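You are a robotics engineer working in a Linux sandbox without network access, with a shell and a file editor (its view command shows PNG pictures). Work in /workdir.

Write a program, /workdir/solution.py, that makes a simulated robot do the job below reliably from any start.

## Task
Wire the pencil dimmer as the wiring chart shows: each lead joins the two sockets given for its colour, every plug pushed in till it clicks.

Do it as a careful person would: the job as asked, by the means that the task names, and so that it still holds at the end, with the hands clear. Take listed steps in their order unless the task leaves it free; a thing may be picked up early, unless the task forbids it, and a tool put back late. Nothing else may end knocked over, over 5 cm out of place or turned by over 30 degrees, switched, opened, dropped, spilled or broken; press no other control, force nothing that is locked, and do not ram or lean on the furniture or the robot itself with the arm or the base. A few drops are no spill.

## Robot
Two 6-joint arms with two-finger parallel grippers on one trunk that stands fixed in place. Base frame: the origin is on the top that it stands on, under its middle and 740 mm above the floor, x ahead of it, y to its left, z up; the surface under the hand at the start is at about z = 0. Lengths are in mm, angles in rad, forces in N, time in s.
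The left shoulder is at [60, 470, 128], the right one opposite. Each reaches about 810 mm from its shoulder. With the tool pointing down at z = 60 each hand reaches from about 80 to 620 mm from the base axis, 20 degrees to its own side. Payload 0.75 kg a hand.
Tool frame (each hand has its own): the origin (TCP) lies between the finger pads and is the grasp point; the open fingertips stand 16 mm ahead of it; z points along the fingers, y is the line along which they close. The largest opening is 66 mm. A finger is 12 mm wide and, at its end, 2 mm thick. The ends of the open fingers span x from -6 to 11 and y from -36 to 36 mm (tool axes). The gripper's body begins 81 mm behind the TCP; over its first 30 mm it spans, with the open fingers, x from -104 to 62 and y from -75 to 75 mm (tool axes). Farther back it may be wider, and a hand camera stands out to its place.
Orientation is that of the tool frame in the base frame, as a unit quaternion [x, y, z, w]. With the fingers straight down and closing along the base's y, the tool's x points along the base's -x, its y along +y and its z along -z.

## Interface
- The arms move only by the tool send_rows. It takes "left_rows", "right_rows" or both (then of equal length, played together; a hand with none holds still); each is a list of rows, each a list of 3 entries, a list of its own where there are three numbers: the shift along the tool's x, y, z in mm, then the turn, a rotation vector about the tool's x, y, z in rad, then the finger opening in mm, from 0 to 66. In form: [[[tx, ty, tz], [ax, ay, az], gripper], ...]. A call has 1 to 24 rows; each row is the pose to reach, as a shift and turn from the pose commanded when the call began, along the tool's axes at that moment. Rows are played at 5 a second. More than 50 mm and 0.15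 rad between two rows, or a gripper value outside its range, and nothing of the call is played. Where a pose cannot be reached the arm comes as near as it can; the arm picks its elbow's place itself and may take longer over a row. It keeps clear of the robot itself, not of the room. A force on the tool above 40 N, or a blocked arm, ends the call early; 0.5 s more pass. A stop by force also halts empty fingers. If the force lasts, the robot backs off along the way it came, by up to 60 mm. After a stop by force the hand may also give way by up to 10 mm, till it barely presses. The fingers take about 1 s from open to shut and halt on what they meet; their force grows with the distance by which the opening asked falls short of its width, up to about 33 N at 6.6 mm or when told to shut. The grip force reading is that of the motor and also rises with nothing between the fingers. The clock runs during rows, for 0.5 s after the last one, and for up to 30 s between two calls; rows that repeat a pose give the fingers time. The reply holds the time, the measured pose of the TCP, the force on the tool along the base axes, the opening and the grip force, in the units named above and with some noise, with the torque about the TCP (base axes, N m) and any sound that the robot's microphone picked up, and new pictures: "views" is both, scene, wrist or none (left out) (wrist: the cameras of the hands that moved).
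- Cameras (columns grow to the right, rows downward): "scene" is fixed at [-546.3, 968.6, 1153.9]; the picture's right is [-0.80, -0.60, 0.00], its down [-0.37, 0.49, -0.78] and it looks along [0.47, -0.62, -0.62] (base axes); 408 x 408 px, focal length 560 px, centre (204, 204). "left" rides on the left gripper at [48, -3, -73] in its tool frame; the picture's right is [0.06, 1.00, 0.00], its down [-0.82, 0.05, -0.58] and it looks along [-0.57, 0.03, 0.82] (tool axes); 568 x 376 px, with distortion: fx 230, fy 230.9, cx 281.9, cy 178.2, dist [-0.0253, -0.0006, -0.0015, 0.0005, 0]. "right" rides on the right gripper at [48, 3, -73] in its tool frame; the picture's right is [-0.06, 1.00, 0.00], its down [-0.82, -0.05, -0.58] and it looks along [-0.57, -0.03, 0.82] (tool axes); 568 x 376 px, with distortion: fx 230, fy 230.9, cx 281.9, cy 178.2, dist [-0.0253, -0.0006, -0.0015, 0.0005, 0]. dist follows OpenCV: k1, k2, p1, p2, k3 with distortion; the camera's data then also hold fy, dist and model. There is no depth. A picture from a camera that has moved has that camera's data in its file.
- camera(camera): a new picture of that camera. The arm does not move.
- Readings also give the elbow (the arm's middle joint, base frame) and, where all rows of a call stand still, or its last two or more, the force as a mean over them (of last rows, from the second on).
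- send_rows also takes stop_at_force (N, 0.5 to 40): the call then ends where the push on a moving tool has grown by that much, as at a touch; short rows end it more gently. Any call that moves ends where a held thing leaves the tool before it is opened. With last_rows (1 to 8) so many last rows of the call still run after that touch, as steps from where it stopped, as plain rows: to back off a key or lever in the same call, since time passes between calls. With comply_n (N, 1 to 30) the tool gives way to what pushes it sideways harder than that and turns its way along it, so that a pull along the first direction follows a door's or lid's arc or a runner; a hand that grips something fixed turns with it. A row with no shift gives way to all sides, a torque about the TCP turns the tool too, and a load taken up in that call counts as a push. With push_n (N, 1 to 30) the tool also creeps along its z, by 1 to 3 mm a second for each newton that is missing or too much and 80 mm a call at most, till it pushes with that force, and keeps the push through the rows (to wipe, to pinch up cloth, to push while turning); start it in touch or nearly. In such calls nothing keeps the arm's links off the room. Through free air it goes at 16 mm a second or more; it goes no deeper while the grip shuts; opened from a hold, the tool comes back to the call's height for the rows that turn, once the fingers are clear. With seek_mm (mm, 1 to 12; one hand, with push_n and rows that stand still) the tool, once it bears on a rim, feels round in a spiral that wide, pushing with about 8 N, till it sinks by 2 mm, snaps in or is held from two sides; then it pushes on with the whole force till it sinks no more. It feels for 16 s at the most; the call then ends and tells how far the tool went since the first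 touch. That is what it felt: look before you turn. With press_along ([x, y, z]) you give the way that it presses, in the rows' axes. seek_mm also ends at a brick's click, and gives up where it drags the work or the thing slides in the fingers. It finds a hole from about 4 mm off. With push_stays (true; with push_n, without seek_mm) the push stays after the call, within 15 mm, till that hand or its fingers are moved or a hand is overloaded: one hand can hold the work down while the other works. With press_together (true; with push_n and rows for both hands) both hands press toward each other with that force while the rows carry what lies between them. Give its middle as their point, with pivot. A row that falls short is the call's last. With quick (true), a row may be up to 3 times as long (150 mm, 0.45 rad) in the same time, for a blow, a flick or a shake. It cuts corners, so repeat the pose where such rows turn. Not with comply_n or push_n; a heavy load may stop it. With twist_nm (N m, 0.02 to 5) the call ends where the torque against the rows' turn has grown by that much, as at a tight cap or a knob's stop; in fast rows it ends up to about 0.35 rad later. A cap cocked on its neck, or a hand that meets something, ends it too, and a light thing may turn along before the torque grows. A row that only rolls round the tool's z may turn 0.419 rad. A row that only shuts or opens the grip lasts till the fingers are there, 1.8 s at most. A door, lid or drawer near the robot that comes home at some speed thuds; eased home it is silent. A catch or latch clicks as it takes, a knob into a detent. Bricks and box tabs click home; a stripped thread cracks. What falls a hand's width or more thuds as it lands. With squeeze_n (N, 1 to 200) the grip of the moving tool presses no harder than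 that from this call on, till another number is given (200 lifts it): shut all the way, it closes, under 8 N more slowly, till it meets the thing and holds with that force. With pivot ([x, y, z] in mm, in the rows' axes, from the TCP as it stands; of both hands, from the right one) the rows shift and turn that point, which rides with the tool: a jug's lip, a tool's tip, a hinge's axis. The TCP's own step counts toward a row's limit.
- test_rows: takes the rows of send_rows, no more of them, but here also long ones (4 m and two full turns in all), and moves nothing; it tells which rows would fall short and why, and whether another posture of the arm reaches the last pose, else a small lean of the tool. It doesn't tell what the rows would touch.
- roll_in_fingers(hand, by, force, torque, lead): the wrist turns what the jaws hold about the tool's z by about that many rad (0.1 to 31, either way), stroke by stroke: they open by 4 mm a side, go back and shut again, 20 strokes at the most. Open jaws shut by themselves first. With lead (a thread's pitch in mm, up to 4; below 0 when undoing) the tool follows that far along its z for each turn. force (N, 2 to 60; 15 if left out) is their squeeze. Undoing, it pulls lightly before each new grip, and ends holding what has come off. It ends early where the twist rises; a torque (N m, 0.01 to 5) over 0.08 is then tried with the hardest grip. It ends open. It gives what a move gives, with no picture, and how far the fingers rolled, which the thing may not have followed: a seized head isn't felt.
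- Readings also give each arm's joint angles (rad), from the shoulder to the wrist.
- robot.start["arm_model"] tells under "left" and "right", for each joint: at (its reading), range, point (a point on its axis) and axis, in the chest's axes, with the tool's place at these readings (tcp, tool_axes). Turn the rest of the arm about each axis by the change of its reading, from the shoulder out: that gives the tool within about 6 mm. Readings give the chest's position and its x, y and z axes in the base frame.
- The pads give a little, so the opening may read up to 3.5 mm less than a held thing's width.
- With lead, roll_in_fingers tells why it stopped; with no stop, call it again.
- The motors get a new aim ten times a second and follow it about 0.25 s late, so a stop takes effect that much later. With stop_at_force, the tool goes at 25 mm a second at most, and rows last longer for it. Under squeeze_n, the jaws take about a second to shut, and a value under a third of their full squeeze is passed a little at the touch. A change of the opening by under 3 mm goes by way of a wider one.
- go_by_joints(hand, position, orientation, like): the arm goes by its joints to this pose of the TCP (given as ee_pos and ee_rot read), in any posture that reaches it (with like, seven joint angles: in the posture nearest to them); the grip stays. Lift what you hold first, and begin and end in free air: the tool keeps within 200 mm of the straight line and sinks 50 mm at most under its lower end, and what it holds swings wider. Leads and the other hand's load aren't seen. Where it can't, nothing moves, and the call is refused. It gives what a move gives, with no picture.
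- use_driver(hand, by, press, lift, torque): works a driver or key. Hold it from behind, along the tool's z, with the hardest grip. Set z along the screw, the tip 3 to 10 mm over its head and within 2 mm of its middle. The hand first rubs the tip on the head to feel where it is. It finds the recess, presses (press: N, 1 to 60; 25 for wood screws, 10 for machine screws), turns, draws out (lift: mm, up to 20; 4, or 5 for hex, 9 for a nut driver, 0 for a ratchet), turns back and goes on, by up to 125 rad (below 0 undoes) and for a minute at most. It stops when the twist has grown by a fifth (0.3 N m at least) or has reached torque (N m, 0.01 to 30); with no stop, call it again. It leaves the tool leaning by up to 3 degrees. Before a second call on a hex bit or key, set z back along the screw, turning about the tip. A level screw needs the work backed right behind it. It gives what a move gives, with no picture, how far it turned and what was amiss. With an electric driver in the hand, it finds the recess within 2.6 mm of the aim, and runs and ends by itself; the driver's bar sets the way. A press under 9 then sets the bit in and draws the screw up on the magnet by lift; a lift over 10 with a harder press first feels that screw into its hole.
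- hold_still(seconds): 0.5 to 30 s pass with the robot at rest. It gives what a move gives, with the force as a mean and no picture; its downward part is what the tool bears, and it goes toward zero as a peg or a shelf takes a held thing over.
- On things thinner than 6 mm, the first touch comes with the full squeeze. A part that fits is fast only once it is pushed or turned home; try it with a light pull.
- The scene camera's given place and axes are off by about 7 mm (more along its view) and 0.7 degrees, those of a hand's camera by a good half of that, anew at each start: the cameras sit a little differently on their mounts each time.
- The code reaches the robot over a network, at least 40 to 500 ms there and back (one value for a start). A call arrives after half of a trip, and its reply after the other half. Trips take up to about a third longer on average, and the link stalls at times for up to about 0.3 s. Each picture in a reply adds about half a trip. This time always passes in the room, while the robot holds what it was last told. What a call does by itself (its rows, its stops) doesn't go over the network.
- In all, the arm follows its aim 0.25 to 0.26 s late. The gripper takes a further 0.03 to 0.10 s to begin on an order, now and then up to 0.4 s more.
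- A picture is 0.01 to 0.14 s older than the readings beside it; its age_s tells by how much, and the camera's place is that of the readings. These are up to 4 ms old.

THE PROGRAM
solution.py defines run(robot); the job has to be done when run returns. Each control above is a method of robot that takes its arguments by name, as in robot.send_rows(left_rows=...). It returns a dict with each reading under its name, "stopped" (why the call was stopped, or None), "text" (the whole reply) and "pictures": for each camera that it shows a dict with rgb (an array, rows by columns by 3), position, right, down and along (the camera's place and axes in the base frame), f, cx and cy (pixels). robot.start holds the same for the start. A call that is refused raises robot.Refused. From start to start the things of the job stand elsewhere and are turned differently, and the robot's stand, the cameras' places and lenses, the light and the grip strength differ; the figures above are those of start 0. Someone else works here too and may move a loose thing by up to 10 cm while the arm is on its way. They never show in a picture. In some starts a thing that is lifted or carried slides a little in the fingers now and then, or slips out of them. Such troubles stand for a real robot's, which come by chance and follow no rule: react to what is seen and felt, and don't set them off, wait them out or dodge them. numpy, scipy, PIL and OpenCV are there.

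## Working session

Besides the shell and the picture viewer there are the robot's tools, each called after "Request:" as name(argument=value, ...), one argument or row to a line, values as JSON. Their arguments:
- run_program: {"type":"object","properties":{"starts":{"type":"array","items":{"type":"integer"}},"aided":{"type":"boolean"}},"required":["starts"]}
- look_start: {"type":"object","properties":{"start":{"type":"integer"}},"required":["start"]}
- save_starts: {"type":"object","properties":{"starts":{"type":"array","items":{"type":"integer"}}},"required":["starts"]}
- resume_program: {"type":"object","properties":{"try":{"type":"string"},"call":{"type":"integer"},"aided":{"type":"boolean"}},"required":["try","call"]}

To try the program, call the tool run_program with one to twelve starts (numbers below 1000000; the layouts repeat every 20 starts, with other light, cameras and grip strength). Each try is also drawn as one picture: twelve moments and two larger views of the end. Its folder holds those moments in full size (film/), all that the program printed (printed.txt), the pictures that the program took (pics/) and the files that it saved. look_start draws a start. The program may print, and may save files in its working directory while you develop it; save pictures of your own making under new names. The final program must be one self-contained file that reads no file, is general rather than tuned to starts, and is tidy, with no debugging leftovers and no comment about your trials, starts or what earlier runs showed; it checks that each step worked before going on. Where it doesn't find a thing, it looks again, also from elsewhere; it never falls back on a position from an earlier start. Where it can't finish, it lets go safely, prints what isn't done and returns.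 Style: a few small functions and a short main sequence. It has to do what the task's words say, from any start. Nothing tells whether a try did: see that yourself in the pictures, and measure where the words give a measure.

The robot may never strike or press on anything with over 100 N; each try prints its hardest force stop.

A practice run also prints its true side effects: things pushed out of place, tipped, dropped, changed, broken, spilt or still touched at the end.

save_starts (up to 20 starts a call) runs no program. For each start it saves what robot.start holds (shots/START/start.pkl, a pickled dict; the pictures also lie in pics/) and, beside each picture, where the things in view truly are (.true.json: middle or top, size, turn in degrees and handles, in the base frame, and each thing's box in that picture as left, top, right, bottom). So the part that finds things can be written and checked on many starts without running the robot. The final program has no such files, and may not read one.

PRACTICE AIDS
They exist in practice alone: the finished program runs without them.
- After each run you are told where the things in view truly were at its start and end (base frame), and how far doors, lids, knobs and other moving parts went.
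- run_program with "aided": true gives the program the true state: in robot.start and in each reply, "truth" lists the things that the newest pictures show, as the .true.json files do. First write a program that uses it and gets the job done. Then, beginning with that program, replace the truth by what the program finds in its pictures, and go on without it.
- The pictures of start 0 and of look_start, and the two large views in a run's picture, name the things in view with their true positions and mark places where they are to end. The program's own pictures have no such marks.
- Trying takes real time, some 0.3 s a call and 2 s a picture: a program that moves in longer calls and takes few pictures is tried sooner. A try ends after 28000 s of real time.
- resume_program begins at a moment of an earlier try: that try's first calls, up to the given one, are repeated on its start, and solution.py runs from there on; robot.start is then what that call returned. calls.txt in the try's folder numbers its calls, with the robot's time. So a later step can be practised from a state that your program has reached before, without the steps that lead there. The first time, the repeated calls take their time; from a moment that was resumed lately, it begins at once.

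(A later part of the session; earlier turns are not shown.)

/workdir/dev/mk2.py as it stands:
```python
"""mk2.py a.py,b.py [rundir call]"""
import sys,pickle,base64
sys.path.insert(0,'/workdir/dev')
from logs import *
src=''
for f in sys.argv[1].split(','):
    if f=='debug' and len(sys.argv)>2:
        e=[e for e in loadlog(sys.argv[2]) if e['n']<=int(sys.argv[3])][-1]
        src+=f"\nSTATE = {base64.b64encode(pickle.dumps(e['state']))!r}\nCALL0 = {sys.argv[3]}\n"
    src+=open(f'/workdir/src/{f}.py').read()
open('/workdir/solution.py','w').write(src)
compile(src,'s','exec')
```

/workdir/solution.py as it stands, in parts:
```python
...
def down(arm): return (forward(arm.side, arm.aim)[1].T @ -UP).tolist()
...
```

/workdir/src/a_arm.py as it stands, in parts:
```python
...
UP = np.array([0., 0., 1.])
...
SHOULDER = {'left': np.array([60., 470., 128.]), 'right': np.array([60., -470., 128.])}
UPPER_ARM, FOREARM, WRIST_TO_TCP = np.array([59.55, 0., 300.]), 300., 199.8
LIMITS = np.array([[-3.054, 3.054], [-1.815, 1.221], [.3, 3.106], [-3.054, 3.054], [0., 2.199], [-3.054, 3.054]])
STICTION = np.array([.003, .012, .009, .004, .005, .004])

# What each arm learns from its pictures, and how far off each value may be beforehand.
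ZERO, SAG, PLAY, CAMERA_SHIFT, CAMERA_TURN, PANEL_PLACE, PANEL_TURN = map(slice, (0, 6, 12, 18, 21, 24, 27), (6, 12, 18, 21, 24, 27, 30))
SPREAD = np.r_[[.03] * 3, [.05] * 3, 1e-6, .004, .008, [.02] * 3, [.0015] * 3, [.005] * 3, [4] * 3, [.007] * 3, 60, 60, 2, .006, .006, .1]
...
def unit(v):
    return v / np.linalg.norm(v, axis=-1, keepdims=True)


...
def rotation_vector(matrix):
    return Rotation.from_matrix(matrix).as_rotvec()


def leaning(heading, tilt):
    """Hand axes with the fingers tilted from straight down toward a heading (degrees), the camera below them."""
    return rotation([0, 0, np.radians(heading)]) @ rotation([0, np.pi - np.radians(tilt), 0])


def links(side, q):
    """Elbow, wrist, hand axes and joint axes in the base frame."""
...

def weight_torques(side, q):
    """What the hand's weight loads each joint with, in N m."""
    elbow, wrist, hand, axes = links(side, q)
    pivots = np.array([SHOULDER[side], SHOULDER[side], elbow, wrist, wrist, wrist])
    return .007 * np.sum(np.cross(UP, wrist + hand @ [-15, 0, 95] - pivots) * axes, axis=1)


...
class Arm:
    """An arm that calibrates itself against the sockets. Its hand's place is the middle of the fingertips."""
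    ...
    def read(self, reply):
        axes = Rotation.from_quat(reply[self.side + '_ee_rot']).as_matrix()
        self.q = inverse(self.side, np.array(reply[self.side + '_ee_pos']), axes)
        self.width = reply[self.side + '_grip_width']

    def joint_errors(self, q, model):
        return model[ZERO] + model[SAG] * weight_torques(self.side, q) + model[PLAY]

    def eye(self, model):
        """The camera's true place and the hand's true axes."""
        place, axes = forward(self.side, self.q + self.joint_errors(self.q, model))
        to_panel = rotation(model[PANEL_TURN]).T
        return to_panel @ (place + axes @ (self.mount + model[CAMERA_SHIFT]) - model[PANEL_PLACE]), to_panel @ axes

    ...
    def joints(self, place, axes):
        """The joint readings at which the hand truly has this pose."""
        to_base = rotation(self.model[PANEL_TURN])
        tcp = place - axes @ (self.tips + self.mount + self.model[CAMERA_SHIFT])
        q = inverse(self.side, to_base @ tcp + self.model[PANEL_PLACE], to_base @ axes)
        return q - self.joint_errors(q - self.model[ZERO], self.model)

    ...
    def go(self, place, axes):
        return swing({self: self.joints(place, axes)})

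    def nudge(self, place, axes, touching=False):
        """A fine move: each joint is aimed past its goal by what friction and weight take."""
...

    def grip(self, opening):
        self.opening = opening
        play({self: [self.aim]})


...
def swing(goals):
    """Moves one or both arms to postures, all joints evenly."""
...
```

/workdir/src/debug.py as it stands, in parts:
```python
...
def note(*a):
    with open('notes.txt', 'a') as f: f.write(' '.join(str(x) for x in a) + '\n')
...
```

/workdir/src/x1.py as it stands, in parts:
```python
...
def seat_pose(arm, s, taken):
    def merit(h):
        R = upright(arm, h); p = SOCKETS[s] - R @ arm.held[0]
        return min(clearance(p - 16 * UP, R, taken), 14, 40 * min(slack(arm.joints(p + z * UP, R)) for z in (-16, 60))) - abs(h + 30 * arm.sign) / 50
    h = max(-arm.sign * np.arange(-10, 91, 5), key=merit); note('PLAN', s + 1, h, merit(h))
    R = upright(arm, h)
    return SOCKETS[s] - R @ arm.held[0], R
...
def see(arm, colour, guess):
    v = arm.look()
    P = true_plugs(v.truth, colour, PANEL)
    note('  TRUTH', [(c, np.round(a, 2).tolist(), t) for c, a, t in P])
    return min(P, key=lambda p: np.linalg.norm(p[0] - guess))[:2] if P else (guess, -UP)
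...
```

```bash
cd /workdir; sed 's/array//g; s/trial.//' runs/011_*/notes.txt | cut -c1-210
```

```text
===== ('seek', 28)
PLAN 3 -45 13.7
60 nudge L 91.5 [33.3 28.4 37.2] lag [  4  14  10  -1 -11  -1] F [ 1 -4  6] w 10.9
61 nudge L 92.5 [33.8 28.4 35.6] lag [ 2  0 11  2 -9 -9] F [ 3 -8  3] w 10.9
62 nudge L 93.5 [34.2 29.3 30.7] lag [  0  13  13  -5 -15   5] F [ 2 -3  6] w 10.9
63 nudge L 94.5 [32.8 29.4 28.5] lag [  1  -8   8  -7 -11   7] F [  5 -11   1] w 10.9
64 L 103.8 [37.  24.8 15.4] lag [0 0 0 0 0 0] F [-2  3 15] w 10.9 the left tool went since the first touch: [2.9, -2.5, -12.4] stopped in row 2 (left hand): it sank and bears again, or is held from two sides; t
   depth [-4.   4.2 13.6] rot [-4.5 -3.2 -0.5] T [-0.42, -0.18, -0.35] [-1.1, 7.6, -0.1]
65 see LOOK L moved [ 0.2 -0.3 -0.1]
  TRUTH [(([33., 27., 14.]), [-0.11, 0.08, -0.99], 8), (([  32., -120.,  103.]), [0.0, -0.04, -1.0], 2)]
66 nudge L 105.6 [34.4 28.3 19.6] lag [ -2 -13  -6 -13   3  13] F [ 0  4 -8] w 10.9
67 nudge L 106.6 [33.7 28.8 20.4] lag [ -3 -24  -6 -12   3  16] F [ 3 -3 -8] w 10.9
68 nudge L 107.7 [32.6 29.9 20.9] lag [ -5 -38  -9  10   9  -3] F [  5  -7 -14] w 10.9
69 see LOOK L moved [ 0.4 -0.8  0. ]
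  TRUTH [(([30., 31., 19.]), [0.0, 0.0, -1.0], 1), (([  31., -120.,  102.]), [-0.04, -0.04, -1.0], 2)]
  tip err [-1.4  0.4  1.5]
===== ('seek', 22)
PLAN 3 -45 13.7
70 nudge L 109.3 [31.9 30.7 25.9] lag [ -1 -26   6  -2  -4   7] F [  9 -22  -4] w 10.9
71 nudge L 110.4 [31.6 29.2 27.2] lag [  4 -22   3   4 -10  -2] F [  4 -14  -3] w 10.9
72 nudge L 111.4 [32.  28.9 27.9] lag [  3 -21   9  14 -13 -16] F [  6 -15  -2] w 10.9
73 nudge L 112.5 [32.7 28.6 28.6] lag [  2 -20   9   5 -11  -4] F [  6 -18  -2] w 10.9
74 L 129.5 [31.5 22.8  4.5] lag [0 0 0 0 0 0] F [ 0 -2 11] w 10.9 the left tool went since the first touch: [-4.3, -1.3, -23.1] stopped in row 2 (left hand): it sank and bears again, or is held from two sides; 
   depth [ 1.5  6.2 24.5] rot [-4.9 -5.1 -0.2] T [-0.01, -0.08, -0.01] [-0.4, 0.7, -0.2]
75 see LOOK L moved [ 0.3 -0.4  0.5]
  TRUTH [(([32., 21., 10.]), [0.0, 0.0, -1.0], 72), (([  31., -120.,  102.]), [-0.04, -0.04, -1.0], 3)]
76 nudge L 131.5 [33.3 28.8 13.3] lag [  5 -33  -7 -16   0  17] F [ 0  0 -8] w 10.9
77 nudge L 132.6 [33.5 28.8 20.6] lag [  2 -34  -6  -9   1   9] F [ 1  0 -9] w 10.9
78 nudge L 133.6 [33.3 29.4 33.1] lag [  1 -31  -8  -9  -2  11] F [ 1  0 -8] w 10.9
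79 see LOOK L moved [ 0.4 -0.6  0.4]
  TRUTH [(([35., 27., 38.]), [0.0, 0.0, -1.0], 65), (([  31., -120.,  102.]), [-0.04, -0.04, -1.0], 3)]
  tip err [ 2.3 -3.1  8. ]
===== ('push', 22)
PLAN 3 -45 13.7
80 nudge L 135.2 [32.8 29.3 32.8] lag [  1 -28   8   1 -10  -3] F [  8 -20  -3] w 10.9
81 nudge L 136.2 [32.7 28.8 33. ] lag [  1 -25  10  10 -12 -10] F [  7 -20  -3] w 10.9
82 nudge L 137.3 [32.8 29.5 29.9] lag [ 1 -9  0 -5 -2  7] F [  6 -14   0] w 10.9
83 nudge L 138.3 [32.8 29.6 29.9] lag [  0   4 -19 -11   7  12] F [-4 11 -1] w 10.9
84 nudge L 139.3 [33.9 27.1 34.2] lag [ -1  13  -7  10  -8 -12] F [-7 16  1] w 10.9
85 nudge L 140.3 [33.5 27.8 30.3] lag [-1 17  0 -8  0  8] F [ 0 -2  5] w 10.9
86 nudge L 141.4 [33.8 28.  28. ] lag [  1  17  -7 -11   0   8] F [-3  7  5] w 10.9
87 L 145.2 [39.1 17.2  4.6] lag [   1  -43  -21 -261   99  266] F [-2  3 14] w 10.9
   depth [-6.1 11.8 24.4] rot [-4.2 -2.6 -0.3] T [0.45, -0.2, 0.31] [-7.8, 17.6, 25.0]
88 see LOOK L moved [ 0.5 -0.6  0. ]
  TRUTH [(([40., 16., 10.]), [0.0, 0.0, -1.0], 72), (([  31., -120.,  102.]), [-0.04, -0.04, -1.0], 3)]
89 L 147.0 [39.3 17.   4.6] lag [ 0  2 -5 -9  3  9] F [-8 17 25] w 10.9
90 nudge L 148.3 [33.7 26.6  4.4] lag [  0 -54 -13 -31  30  33] F [ 0 -2  6] w 10.9
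91 nudge L 149.3 [32.2 28.7  4.2] lag [ -4 -62 -16  -8  27  13] F [2 0 1] w 10.9
92 nudge L 150.3 [31.1 30.7  4.3] lag [ -5 -76 -19   5  23   7] F [ 0  1 -2] w 10.9
93 see LOOK L moved [ 0.1 -0.   0.1]
  TRUTH [(([32., 29., 10.]), [0.0, 0.0, -1.0], 70), (([  31., -120.,  102.]), [-0.04, -0.04, -1.0], 3)]
  tip err [ 2.8 -3.8  9. ]
===== ('comply', 22)
PLAN 3 -45 13.7
94 nudge L 152.0 [30.7 31.3  4.4] lag [ -2 -73   0   5  13  11] F [  8 -15   1] w 10.9
95 nudge L 153.0 [30.6 31.8  4.3] lag [  0 -70   1  25   5  -6] F [  6 -18   4] w 10.9
96 nudge L 154.1 [30.6 31.9  4.3] lag [ -1 -68  -1  18  -1  -1] F [  4 -16   5] w 10.9
97 nudge L 155.1 [31.2 31.6  4.5] lag [  1 -69 -11  16  -2   2] F [ 0 -3  2] w 10.9
98 nudge L 156.1 [31.6 31.1  4.4] lag [  1 -64  -3   8   2  11] F [  4 -13   7] w 10.9
99 nudge L 157.1 [32.4 30.8  4.8] lag [  1 -58 -12   4   3  15] F [ 0 -4  5] w 10.9
100 nudge L 158.2 [32.4 31.   4.4] lag [  0 -54 -15  11   0  10] F [-2  3  6] w 10.9
101 L 162.0 [36.9 21.9  4.5] lag [   1  -67  -37 -194   83  214] F [-3  2 20] w 10.9
   depth [-3.9  7.1 24.5] rot [-2.8 -2.2 -0.4] T [0.48, -0.11, 0.45] [-3.4, 4.7, 26.3]
102 see LOOK L moved [ 0.3 -0.8  0.2]
  TRUTH [(([38., 20., 10.]), [0.0, 0.0, -1.0], 77), (([  31., -120.,  102.]), [-0.04, -0.04, -1.0], 3)]
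103 L 163.8 [36.9 21.9  4.5] lag [  0   3  -7 -11   4  10] F [-5  6 27] w 10.9
104 nudge L 165.0 [32.9 29.4  4.2] lag [ -1 -59 -24  -2  31  14] F [ 2 -2  4] w 10.9
105 nudge L 166.0 [32.  31.8  4.3] lag [ -4 -67 -29  -4  24  24] F [0 0 2] w 10.9
106 nudge L 167.1 [30.8 33.8  4.3] lag [ -5 -82 -31  12  21   0] F [ 0  0 -4] w 10.9
107 see LOOK L moved [0.1 0.  0.3]
  TRUTH [(([32., 32., 10.]), [0.0, 0.0, -1.0], 70), (([  31., -120.,  101.]), [-0.04, -0.04, -1.0], 3)]
  tip err [ 2.8 -4.3  8.8]
===== ('wiggle', 18)
PLAN 3 -45 13.7
108 nudge L 168.7 [32.1 34.7  5.3] lag [ -5 -79 -28  13  10   3] F [-1  3 -1] w 10.9
109 nudge L 169.7 [32.  33.1  6.5] lag [ -6 -76 -27  22   3  -8] F [-1  3  0] w 10.9
110 nudge L 170.8 [32.9 32.   7.9] lag [ -7 -76 -26  16   5   4] F [ 1 -5  2] w 10.9
111 nudge L 171.8 [33.  32.1  7.7] lag [ -8 -77 -19  20   5  -2] F [  3 -11   2] w 10.9
112 nudge L 172.8 [30.9 32.9  4.6] lag [ -5 -73 -13  19  -5  -4] F [ 3 -8  2] w 10.9
113 nudge L 173.9 [31.9 31.2  6.5] lag [ -1 -66 -29  16   1   3] F [-2  5  4] w 10.9
114 nudge L 174.9 [33.4 30.1  8.2] lag [ -1 -64 -21   1  -3  18] F [0 0 4] w 10.9
115 L 179.7 [35.2 21.1  4.7] lag [  -1  -75  -63 -230  106  241] F [-2 10 18] w 10.9
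   depth [-2.1  7.9 24.3] rot [-3.4 -2.7 -1.2] T [-0.4, -0.32, -0.47] [-1.6, 9.8, 18.4]
116 see LOOK L moved [ 0.4 -0.5  0. ]
  TRUTH [(([36., 19., 10.]), [0.0, 0.0, -1.0], 77), (([  31., -120.,  101.]), [-0.04, -0.04, -1.0], 3)]
117 L 181.4 [35.1 21.2  4.5] lag [  0   2  -2   6  -1 -10] F [-3 11 19] w 10.9
118 nudge L 182.7 [32.7 29.9  4.4] lag [  0 -78 -13   7   0  10] F [ 0  0 -2] w 10.9
119 nudge L 183.7 [31.8 33.1  4.4] lag [  0 -83  -3  23  -3   0] F [  5 -16  -3] w 10.9
120 nudge L 184.7 [32.4 34.9  8.1] lag [ -2 -98 -13  24 -22  -5] F [-1  4 -6] w 10.9
121 see LOOK L moved [ 0.4 -0.5  1. ]
  TRUTH [(([34., 32., 15.]), [0.0, 0.0, -1.0], 70), (([  31., -120.,  101.]), [-0.04, -0.04, -1.0], 3)]
  tip err [ 3.1 -5.2  9.2]
===== ('seek', 16)
PLAN 3 -45 13.7
122 nudge L 186.4 [31.7 34.6  6.6] lag [  0 -94  -4  19 -19   5] F [  7 -18  -2] w 10.9
123 nudge L 187.4 [31.8 34.5  6.5] lag [  0 -92   0  32 -27  -9] F [  6 -17  -2] w 10.9
124 nudge L 188.5 [31.8 34.2  6.5] lag [ -1 -91   4  39 -32 -16] F [  6 -16  -2] w 10.9
125 nudge L 189.6 [31.  34.3  4.4] lag [ -2 -90  -3  42 -23 -21] F [  6 -18  -2] w 10.9
126 L 208.8 [39.1 28.5  4.4] lag [  -6 -101  -24 -124   50  156] F [ 1 -2 11] w 10.9 the left tool went since the first touch: [5.5, -2.5, -0.1]
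   depth [-6.1  0.5 24.6] rot [-1.  -1.   0.8] T [-0.43, 0.01, -0.21] [5.7, -4.9, 9.2]
127 see LOOK L moved [ 0.2 -0.6  0.1]
  TRUTH [(([40., 26., 10.]), [0.0, 0.0, -1.0], 75), (([  31., -120.,  101.]), [-0.04, -0.04, -1.0], 3)]
128 nudge L 210.4 [38.5 27.5  4.2] lag [  -5  -94  -35 -138   39  170] F [-1 10 14] w 10.9
129 nudge L 211.4 [38.4 27.3  4.2] lag [  -2 -106  -42 -148   56  178] F [4 5 7] w 10.9
130 nudge L 212.4 [36.4 28.2  4.4] lag [  -2 -119  -48 -134   62  171] F [2 3 2] w 10.9
131 see LOOK L moved [ 0.  -0.3  0.3]
  TRUTH [(([38., 26., 10.]), [0.0, 0.0, -1.0], 74), (([  31., -120.,  101.]), [-0.04, -0.04, -1.0], 3)]
  tip err [ 2.4 -2.8  8.8]
cpu 1.7205744690000002
```

```bash
cd /workdir && python3 - <<'E'
s=open('src/a_arm.py').read()
s=s.replace('''def weight_torques(side, q):
    """What the hand's weight loads each joint with, in N m."""
    elbow, wrist, hand, axes = links(side, q)
    pivots = np.array([SHOULDER[side], SHOULDER[side], elbow, wrist, wrist, wrist])
    return .007 * np.sum(np.cross(UP, wrist + hand @ [-15, 0, 95] - pivots) * axes, axis=1)
''','''def levers(side, q, point):
    """Each joint's lever (m) for a downward force on a point of the hand, given from the wrist."""
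    elbow, wrist, hand, axes = links(side, q)
    pivots = np.array([SHOULDER[side], SHOULDER[side], elbow, wrist, wrist, wrist])
    return np.sum(np.cross(UP, wrist + hand @ point - pivots) * axes, axis=1) / 1000
''')
s=s.replace("model[SAG] * weight_torques(self.side, q)","model[SAG] * HAND_WEIGHT * levers(self.side, q, HAND_MIDDLE)")
s=s.replace("STICTION = np.array([.003, .012, .009, .004, .005, .004])\n","STICTION = np.array([.003, .012, .009, .004, .005, .004])\nSTIFFNESS = np.array([150., 220, 230, 150, 150, 150])\nHAND_WEIGHT, HAND_MIDDLE = 7., [-15, 0, 95]\n")
s=s.replace('''    def grip(self, opening):''','''    def press(self, place, axes, force):
        """Aims at a pose and loads each joint so that the fingertips push straight down."""
        goal = self.joints(place, axes)
        way = np.sign(goal - self.joints(place + UP, axes))
        load = force * levers(self.side, goal, [0, 0, WRIST_TO_TCP + 14]) / STIFFNESS
        return swing({self: goal + self.droop + STICTION * way + load})

    def grip(self, opening):''')
open('src/a_arm.py','w').write(s)
E
cat > src/x2.py <<'E'
def insert(arm, colour, p, R):
    arm.go(p + 25 * UP, R); c, ax = see(arm, colour, p)
    h, Rh = arm.hand(); note('  tip err', c + 25.5 * ax - (h + Rh @ arm.held[0]))
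    for z in (14, 8, 3, 0): arm.nudge(p + UP * z, R)
    note('droop', arm.droop * 1000)
    for z, f in ((-3, 1), (-7, 3), (-11, 4), (-15, 6), (-16, 9), (-16, 12), (-16, 15), (-16, 18), (-16, 21), (-16, 24)):
        r = arm.press(p + UP * z, R, f)
        h, Rh = arm.hand(); fw = unit(R[:, 2] * [1, 1, 0]); B = np.array([fw, R[:, 1], UP])
        note('   ', f, 'off', B @ (h - p), 'rot', np.degrees(B @ rotation_vector(Rh @ R.T)), 'F', B @ r[arm.side + '_force'])
        if 'snap' in r['text']: break
    see(arm, colour, p)
    swing({arm: arm.q}); arm.grip(30)
    arm.go(p - R[:, 2] * 60, R); see(arm, colour, p)
    arm.go(p - R[:, 2] * 120 + 40 * UP, R)
    arm.go([-100, 95 + arm.sign * 230, 170], leaning(-40 * arm.sign, 25))
def run(robot):
    global PANEL
    PANEL = np.array([336, -145, 36.]), np.eye(3)
    L, R = Arm(robot, 'left'), Arm(robot, 'right')
    insert(L, 'orange', *seat_pose(L, 2, []))
    insert(R, 'orange', *seat_pose(R, 4, [2]))
E
python3 dev/mk2.py a_arm,x1,x2,debug 10:6 59
```

```text
(no output)
```

Request:
resume_program(
  try="010_start6",
  call=59,
  aided=true,
)

```text
start 6: the program ran to its end; ended at 132 s after 37 calls; force stops 0; side effects: none; picture: runs/012_start6/film.png
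truly, at the start (base frame, mm): red patch lead middle [237.0, 190.0, 15.0]; red banana plug middle [216.0, 96.0, 18.0], turned 178.0 degrees; red banana plug middle [258.0, 96.0, 18.0], turned 178.0 degrees; yellow patch lead middle [237.0, -480.0, 15.0]; yellow banana plug middle [216.0, -386.0, 18.0], turned 178.0 degrees; yellow banana plug middle [258.0, -386.0, 18.0], turned 178.0 degrees; green patch lead middle [335.0, 190.0, 15.0]; green banana plug middle [314.0, 96.0, 18.0], turned 178.0 degrees; green banana plug middle [356.0, 96.0, 18.0], turned 178.0 degrees; blue patch lead middle [335.0, -480.0, 15.0]; blue banana plug middle [314.0, -386.0, 18.0], turned 178.0 degrees; blue banana plug middle [356.0, -386.0, 18.0], turned 178.0 degrees; orange patch lead middle [433.0, 190.0, 15.0]; orange banana plug middle [412.0, 96.0, 18.0], turned 178.0 degrees; orange banana plug middle [454.0, 96.0, 18.0], turned 178.0 degrees; black patch lead middle [433.0, -480.0, 15.0]
truly, at the end (base frame, mm): red patch lead middle [237.0, 190.0, 15.0]; red banana plug middle [216.0, 96.0, 18.0], turned 175.0 degrees; red banana plug middle [258.0, 96.0, 18.0], turned 175.0 degrees; yellow patch lead middle [237.0, -480.0, 15.0]; yellow banana plug middle [216.0, -387.0, 18.0], turned 179.0 degrees; yellow banana plug middle [258.0, -387.0, 18.0], turned 179.0 degrees; green patch lead middle [335.0, 190.0, 15.0]; green banana plug middle [314.0, 96.0, 18.0], turned 175.0 degrees; green banana plug middle [356.0, 96.0, 18.0], turned 175.0 degrees; blue patch lead middle [335.0, -480.0, 15.0]; blue banana plug middle [314.0, -387.0, 18.0], turned 179.0 degrees; blue banana plug middle [356.0, -387.0, 18.0], turned 179.0 degrees; orange patch lead middle [399.0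, -172.0, 65.0]; orange banana plug middle [367.0, -115.0, 46.0], turned 135.0 degrees; orange banana plug middle [367.0, -235.0, 46.0], turned 31.0 degrees; black patch lead middle [433.0, -480.0, 15.0]
```

```bash
cd /workdir; sed 's/array//g; s/trial.//' runs/012_*/notes.txt | cut -c1-170
```

```text
PLAN 3 -45 13.7
60 insert.go L 91.5 [32.7 27.9 65.6] lag [  3  12  13   4 -17  -9] F [ 1 -4  6] w 10.9
61 insert.see LOOK L moved [-0.1 -0.6 -0.1]
  TRUTH [(([31., 28., 62.]), [0.0, 0.0, -1.0], 0), (([  32., -120.,  102.]), [-0.04, -0.04, -1.0], 3)]
  tip err [-0.8 -0.2 -0. ]
62 insert.nudge L 93.1 [33.8 28.3 41.6] lag [  3  13  15   7 -16  -4] F [ 1 -3  5] w 10.9
63 insert.nudge L 94.1 [33.5 28.5 38.4] lag [  1   8  15  11 -16 -14] F [ 1 -6  5] w 10.9
64 insert.nudge L 95.2 [33.4 29.7 30. ] lag [  1  17   1 -17  -4  16] F [ 1 -3  5] w 10.9
65 insert.nudge L 96.2 [32.8 28.9 27.9] lag [  0  15  -8   5   0 -11] F [-7 19  1] w 10.9
droop [-0.2  4.4 -0.2  5.1 -4.9 -3.9]
66 insert.press L 97.2 [33.  28.5 26. ] lag [ -1  18  11  -8 -10  -2] F [ 0 -6 12] w 10.9
    1 off [ 0.3 -0.4 -3. ] rot [ 0.6 -0.3 -0.2] F [ 4.4 -4.  12.4]
67 insert.press L 98.3 [32.6 29.5 20.4] lag [-1 25 10 -7 -7  1] F [0 4 7] w 10.9
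    3 off [-0.7  0.1 -8.6] rot [ 0.4 -0.  -0.1] F [-2.8  3.   6.9]
68 insert.press L 99.3 [32.5 29.7 18.1] lag [  0  31   8 -17  -6   9] F [ 1 -4 10] w 10.9
    4 off [ -0.9   0.1 -10.9] rot [ 0.6 -0.3 -0.1] F [ 3.2 -1.8 10.4]
69 insert.press L 100.3 [32.6 29.4 16.4] lag [  0  39  16 -14 -11   2] F [-2  4 13] w 10.9
    6 off [ -0.6   0.  -12.6] rot [ 0.7 -0.3 -0.2] F [-4.5  1.1 12.7]
70 insert.press L 101.4 [32.3 29.4 12.4] lag [  0  45  19 -18  -2   2] F [ 1 -8 18] w 10.9 heard: snap
    9 off [ -0.8  -0.2 -16.6] rot [ 0.8 -0.2 -0.4] F [ 6.5 -4.8 18.1]
71 insert.see LOOK L moved [ 0.6 -0.4  0.3]
  TRUTH [(([31., 30., 10.]), [0.0, 0.0, -1.0], 0), (([  31., -120.,  102.]), [-0.04, -0.04, -1.0], 3)]
72 insert L 103.0 [32.6 29.5 12.7] lag [ 1  1 -2 -5 -1  6] F [-3  9  1] w 10.9
73 insert.grip L 104.3 [32.8 29.5 12.9] lag [ 1  0  1 -2 -5  3] F [-3 11  1] w 29.6
74 insert.go L 105.5 [ 3.1 57.  54.1] lag [  3 -38  17 -22  -1  10] F [  7 -16  -4] w 29.6
75 insert.see LOOK L moved [-1.1  0.2 -0.9]
  TRUTH [(([31., 30., 10.]), [0.0, 0.0, -1.0], 0), (([  31., -120.,  102.]), [-0.04, -0.04, -1.0], 3)]
76 insert.go L 107.8 [-28.   89.9 138.5] lag [  0 -24   6 -14  -1   9] F [  5 -16  -2] w 29.6
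77 insert.go L 110.0 [-101.3  323.5  169.5] lag [ 14  -1  -2 -15   3  15] F [  4 -12   3] w 29.6
PLAN 5 55 11.867295717567721
78 insert.go R 111.5 [ 38.6 -84.1  60.6] lag [  7   9  11  13 -11  -6] F [ 3 -1  4] w 11.3
79 insert.see LOOK R moved [-0.5  0.1 -0.8]
  TRUTH [(([31., 30., 10.]), [0.0, 0.0, -1.0], 0), (([ 34., -89.,  57.]), [0.0, 0.0, -1.0], 1)]
  tip err [-1.1 -0.4 -0. ]
80 insert.nudge R 113.1 [ 36.2 -84.9  41.9] lag [ 4  9 10  5  6 -6] F [2 2 5] w 11.3
81 insert.nudge R 114.1 [ 35.4 -84.4  35.2] lag [ -1   6  11  13   3 -13] F [0 2 6] w 11.3
82 insert.nudge R 115.2 [ 34.8 -84.5  31.1] lag [  1   8  12  25   1 -25] F [2 4 7] w 11.3
83 insert.nudge R 116.2 [ 35.6 -85.2  27.4] lag [ 2  6  8 -9  1 11] F [2 1 7] w 11.3
droop [ 1.8 -4.7  0.4  4.3 -3.3 -3. ]
84 insert.press R 117.2 [ 35.7 -84.4  25.6] lag [ -1   7   9 -14  -6  15] F [4 3 6] w 11.3
    1 off [ 0.7  0.2 -2.6] rot [-0.  -0.4  0. ] F [ 4.9 -1.1  5.7]
85 insert.press R 118.3 [ 36.1 -84.6  23.6] lag [  3  15  15  10 -10  -9] F [3 3 7] w 11.3
    3 off [ 0.8 -0.2 -4.6] rot [ 0.1 -0.5  0.1] F [ 4.2 -0.6  6.8]
86 insert.press R 119.3 [ 36.1 -84.3  18.2] lag [-1 14 16  1 -6 -5] F [ 3  5 10] w 11.3
    4 off [ 1.  -0.1 -9.9] rot [ 0.2 -0.3 -0.1] F [ 6.1  0.5 10.3]
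87 insert.press R 120.4 [ 36.1 -84.5  16.1] lag [  1  24  20  19  -7 -24] F [ 0  2 15] w 11.3
    6 off [  0.9  -0.2 -12.1] rot [ 0.2 -0.4 -0. ] F [ 1.9  1.2 14.7]
88 insert.press R 121.4 [ 35.8 -84.7  13.9] lag [  0  26  21   2 -11  -6] F [ 7  7 13] w 11.3
    9 off [  0.6  -0.1 -14.2] rot [ 0.1 -0.4 -0.1] F [10.1 -1.6 13.3]
89 insert.press R 122.4 [ 35.2 -85.2  12.1] lag [  2  26  23  -4 -19   1] F [ 8  8 15] w 11.3 heard: snap
    12 off [ -0.2   0.1 -16.1] rot [ 0.2 -0.3 -0. ] F [11.3 -1.4 14.6]
90 insert.see LOOK R moved [ 0.1 -0.3 -0.1]
  TRUTH [(([31., 30., 10.]), [0.0, 0.0, -1.0], 0), (([ 31., -90.,  10.]), [0.0, 0.0, -1.0], 1)]
91 insert R 124.1 [ 35.9 -85.2  12.3] lag [  0   0   3   4   2 -11] F [ 2  0 -4] w 11.3
92 insert.grip R 125.3 [ 36.  -85.2  12.4] lag [  0   0   3   5   2 -12] F [ 2  1 -2] w 30.4
93 insert.go R 127.0 [  10.9 -124.2   62.8] lag [ 10 -18  13  10 -14  -3] F [13  5 -3] w 30.4
94 insert.see LOOK R moved [-1.2 -0.3 -0.2]
  TRUTH [(([31., 30., 10.]), [0.0, 0.0, -1.0], 0), (([ 31., -90.,  10.]), [0.0, 0.0, -1.0], 1)]
95 insert.go R 129.2 [ -21.5 -164.3  132. ] lag [  7 -13 -17 -17  -1  22] F [  3   3 -10] w 30.4
96 insert.go R 131.6 [-101.2 -136.9  162.4] lag [ 10  -5 -17 -12   6  13] F [ 2  1 -9] w 30.4
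cpu 1.0735206549999998
```

```bash
cd /workdir && grep -A22 "^197 " runs/010_start0/notes.txt | sed 's/array//g; s/do_lead.//' | cut -c1-170 | head -20; echo; grep -n "PLAN" runs/010_start6/notes.txt; sed -n '/PLAN 7 /,/PLAN 12 /p' runs/010_start6/notes.txt | grep -v "insert.nudge\|LOOK" | sed 's/array//g; s/do_lead.//' | cut -c1-150 | head -42;  python3 dev/logs.py 10:6 4 .8 do_lead.see 350-382
```

```text
197 take.nudge R 228.6 [-76.7  60.8  95.2] lag [ -4   6 -11  10  -7  -5] F [ -5 -11   0] w 65.9
198 take.nudge R 229.5 [-75.1  61.7  95.8] lag [ -2   8 -14  22   5 -19] F [ -4 -12   1] w 65.9
199 take.see LOOK R moved [ 1.1 -0.5 -0.6]
  TRUTH [(([-112. ,   62.1,  325. ]), [0.0, 0.0, -1.0], 1), (([-78. ,  59.1,  94. ]), [0.0, 0.0, -1.0], 2)]
200 take.shut.grip R 231.5 [-73.2  61.9  96.7] lag [-2  6 -8 12 -5 -5] F [-4 -9  1] w 11.3
201 take.see LOOK R moved [ 1.  -0.5 -0.4]
  TRUTH [(([-112. ,   62.1,  325. ]), [0.0, 0.0, -1.0], 1), (([-76. ,  57.1,  94. ]), [0.0, 0.0, -1.0], 2)]
202 go L 233.6 [-109.7  186.5  233.3] lag [  3 -20   2  -5  -1   1] F [  0 -14   6] w 10.9
PLAN 9 0 9.296345587594972
PLAN 11 0 12.082374846114272
203 L 235.9 [-34.7  26.2 120.1] lag [10 16  5 -5  4  7] F [-6 21  4] w 10.9
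203 R 235.9 [ -25.3 -121.6   97.5] lag [  5 -32  -2   2  -1  18] F [  9  12 -11] w 11.3
204 see LOOK R moved [ 0.5 -1.6 -0.7]
  TRUTH [(([-36. ,  25.1, 115. ]), [0.0, 0.0, -1.0], 2), (([ -31. , -122.9,   95. ]), [-0.04, -0.04, -1.0], 4)]
205 insert.go L 237.4 [-39.7  14.5 100.1] lag [ 25  54  36 -22   6  57] F [ -4 -21  29] w 10.9
206 insert.see LOOK L moved [-0.  -0.3 -1.9]
  TRUTH [(([-41. ,  14.1,  95. ]), [0.0, 0.0, -1.0], 8), (([ -32. , -130.9,   90. ]), [-0.08, -0.08, -0.99], 6)]
  tip err [-0.3  3.7 -0.3]
207 insert.nudge L 239.0 [-40.3  13.   96. ] lag [0 0 0 0 0 0] F [ 0  7 -1] w 10.9 stopped in row 1 (left hand): the force on the tool passed its limit at 40 N (the readi
Traceback (most recent call last):

69:PLAN 3 -45 13.7
70:PLAN 5 55 11.867295717567721
165:PLAN 4 25 12.263416883854886
166:PLAN 2 -40 12.484969387278099
260:PLAN 9 -90 7.8
261:PLAN 11 0 12.604588925748027
355:PLAN 10 0 9.024437600111613
356:PLAN 8 -10 13.6
444:PLAN 7 -85 12.9
496:PLAN 1 -75 10.037077575086732
566:PLAN 12 70 13.2
PLAN 7 -85 12.9
339 L 449.4 [-32.9 147.8 118.8] lag [  0  15   8   6 -10  -6] F [ 2 -1  6] w 10.9
339 R 449.4 [-117.4   23.8  145.7] lag [ -2 -28  12 -17 -10  14] F [ 0 15 -4] w 0.8
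  TRUTH [(([-121. ,   20.1,   80. ]), [0.0, 0.0, -1.0], 4), (([-32. , 148.1, 116. ]), [0.0, 0.0, -1.0], 1)]
341 insert.go L 451.3 [-33.2 147.3  64.7] lag [ 0 19  2 12 -8 -6] F [1 1 4] w 10.9
  TRUTH [(([-121. ,   19.1,   79. ]), [0.0, 0.0, -1.0], 4), (([-32. , 149.1,  61. ]), [0.0, 0.0, -1.0], 1)]
  tip err [ 0.9  1.6 -0.2]
349 insert L 464.2 [-31.4 146.7  12.8] lag [0 0 0 0 0 0] F [-3  6 13] w 10.9 the left tool went since the first touch: [0.4, -1.7, -6.2] heard: snap s
350 insert L 465.2 [-31.4 146.7  12.9] lag [ 0  0  0 -1  0  1] F [-2  1 -1] w 10.9
351 insert.grip L 466.5 [-30.8 145.7  13.7] lag [  0  -1   0  21   0 -26] F [ 1 -1  0] w 30.0
352 insert.go L 467.7 [-33.8 187.6  59.8] lag [  4 -27   6  22  11 -19] F [  7 -11  -4] w 30.0
  TRUTH [(([-122. ,   18.1,   78. ]), [0.0, 0.0, -1.0], 4), (([-31. , 150.1,  10. ]), [0.0, 0.0, -1.0], 1)]
354 insert.go L 469.7 [-40.  234.7 138.3] lag [ -1 -19 -10  20   3 -19] F [ 2 -5 -7] w 30.0
355 insert.go L 472.6 [-99.8 324.6 162.4] lag [ -3  -9 -15   3  17   1] F [ 4 -6 -6] w 30.0
356 take.go L 475.0 [-181.6  105.6  126.3] lag [  6  13 -14 -16 -15  16] F [ 0 14  0] w 65.9
357 take.go L 476.2 [-112.6   94.   121.9] lag [ 11  15 -15 -15 -10  11] F [-3 15  0] w 65.9
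  TRUTH [(([-122. ,   18.1,   78. ]), [0.0, 0.0, -1.0], 4), (([-31. , 150.1,  10. ]), [0.0, 0.0, -1.0], 1)]
  TRUTH [(([-122. ,   18.1,   78. ]), [0.0, 0.0, -1.0], 4), (([-31. , 150.1,  10. ]), [0.0, 0.0, -1.0], 1)]
  TRUTH [(([-122. ,   18.1,   78. ]), [0.0, 0.0, -1.0], 4), (([-31. , 150.1,  10. ]), [0.0, 0.0, -1.0], 1)]
361 take.go L 479.4 [-183.1   28.   121.9] lag [ -2   9 -10  -7   2  -3] F [ 1 17 -2] w 65.9
  TRUTH [(([-122. ,   18.1,   78. ]), [0.0, 0.0, -1.0], 4), (([-31. , 150.1,  10. ]), [0.0, 0.0, -1.0], 1)]
  TRUTH [(([-122. ,   18.1,   78. ]), [0.0, 0.0, -1.0], 4), (([-31. , 150.1,  10. ]), [0.0, 0.0, -1.0], 1)]
  TRUTH [(([-122. ,   18.1,   78. ]), [0.0, 0.0, -1.0], 4), (([-31. , 150.1,  10. ]), [0.0, 0.0, -1.0], 1)]
365 take.go L 482.2 [-139.8   36.6   76.4] lag [  7 -16   6  -7 -12   7] F [  0 -12   0] w 65.9
  TRUTH [(([-122. ,   18.1,   78. ]), [0.0, 0.0, -1.0], 4), (([-31. , 150.1,  10. ]), [0.0, 0.0, -1.0], 1)]
367 take.nudge L 483.8 [-128.3   21.7   77.1] lag [ 11  10 -14 -35 -16  28] F [-3 15  1] w 65.9
368 take.nudge L 484.8 [-120.9   14.8   80.1] lag [ 5 12 -9 -8 -9  2] F [-3 17  1] w 65.9
369 take.nudge L 485.8 [-119.7   13.6   78.7] lag [  7   8  -8 -16  -2  10] F [-2 16  1] w 65.9
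  TRUTH [(([-122. ,   18.1,   78. ]), [0.0, 0.0, -1.0], 4), (([-31. , 150.1,  10. ]), [0.0, 0.0, -1.0], 1)]
371 take.shut.grip L 488.2 [-118.8   13.6   79. ] lag [  5   8  -8 -18   0  14] F [-1 11  1] w 11.3
  TRUTH [(([-122. ,   18.1,   78. ]), [0.0, 0.0, -1.0], 4), (([-31. , 150.1,  10. ]), [0.0, 0.0, -1.0], 0)]
373 grip R 490.6 [-113.6   20.4  145.2] lag [  9 -25   5 -12 -17  12] F [ 2 -1  2] w 64.7
374 go R 492.4 [-164.2  -57.1  177.4] lag [ 13 -41   6  53   9 -51] F [ 5 10  4] w 65.5
375 go R 495.3 [-100.  -134.6  163.8] lag [-14  -5 -17  19  16 -24] F [-6 -6 -9] w 65.5
PLAN 1 -75 10.037077575086732
376 go L 498.1 [ 31.7 143.3  90.7] lag [  3 -29   3  -7  -5   0] F [ 12 -12  -3] w 11.3
377 insert.go L 499.4 [ 32.9 142.5  61.1] lag [  1  14   4   9  -6 -19] F [ 0 -2  5] w 11.3
  TRUTH [(([ 33. , 148.1,  60. ]), [0.0, 0.0, -1.0], 3), (([-31. , 150.1,  10. ]), [0.0, 0.0, -1.0], 0)]
  tip err [0.7 1.7 0.3]
390 insert L 512.6 [ 35.7 138.5  16.3] lag [  0   0  -2  17  -1 -14] F [0 3 4] w 11.3
391 insert.grip L 513.9 [ 35.1 138.7  16. ] lag [ -1   0  -3   8  -4 -10] F [0 0 1] w 30.4
392 insert.go L 515.1 [ 22.4 184.3  51.2] lag [  7 -34  12  33   8 -30] F [  8 -12  -6] w 30.4
22
```

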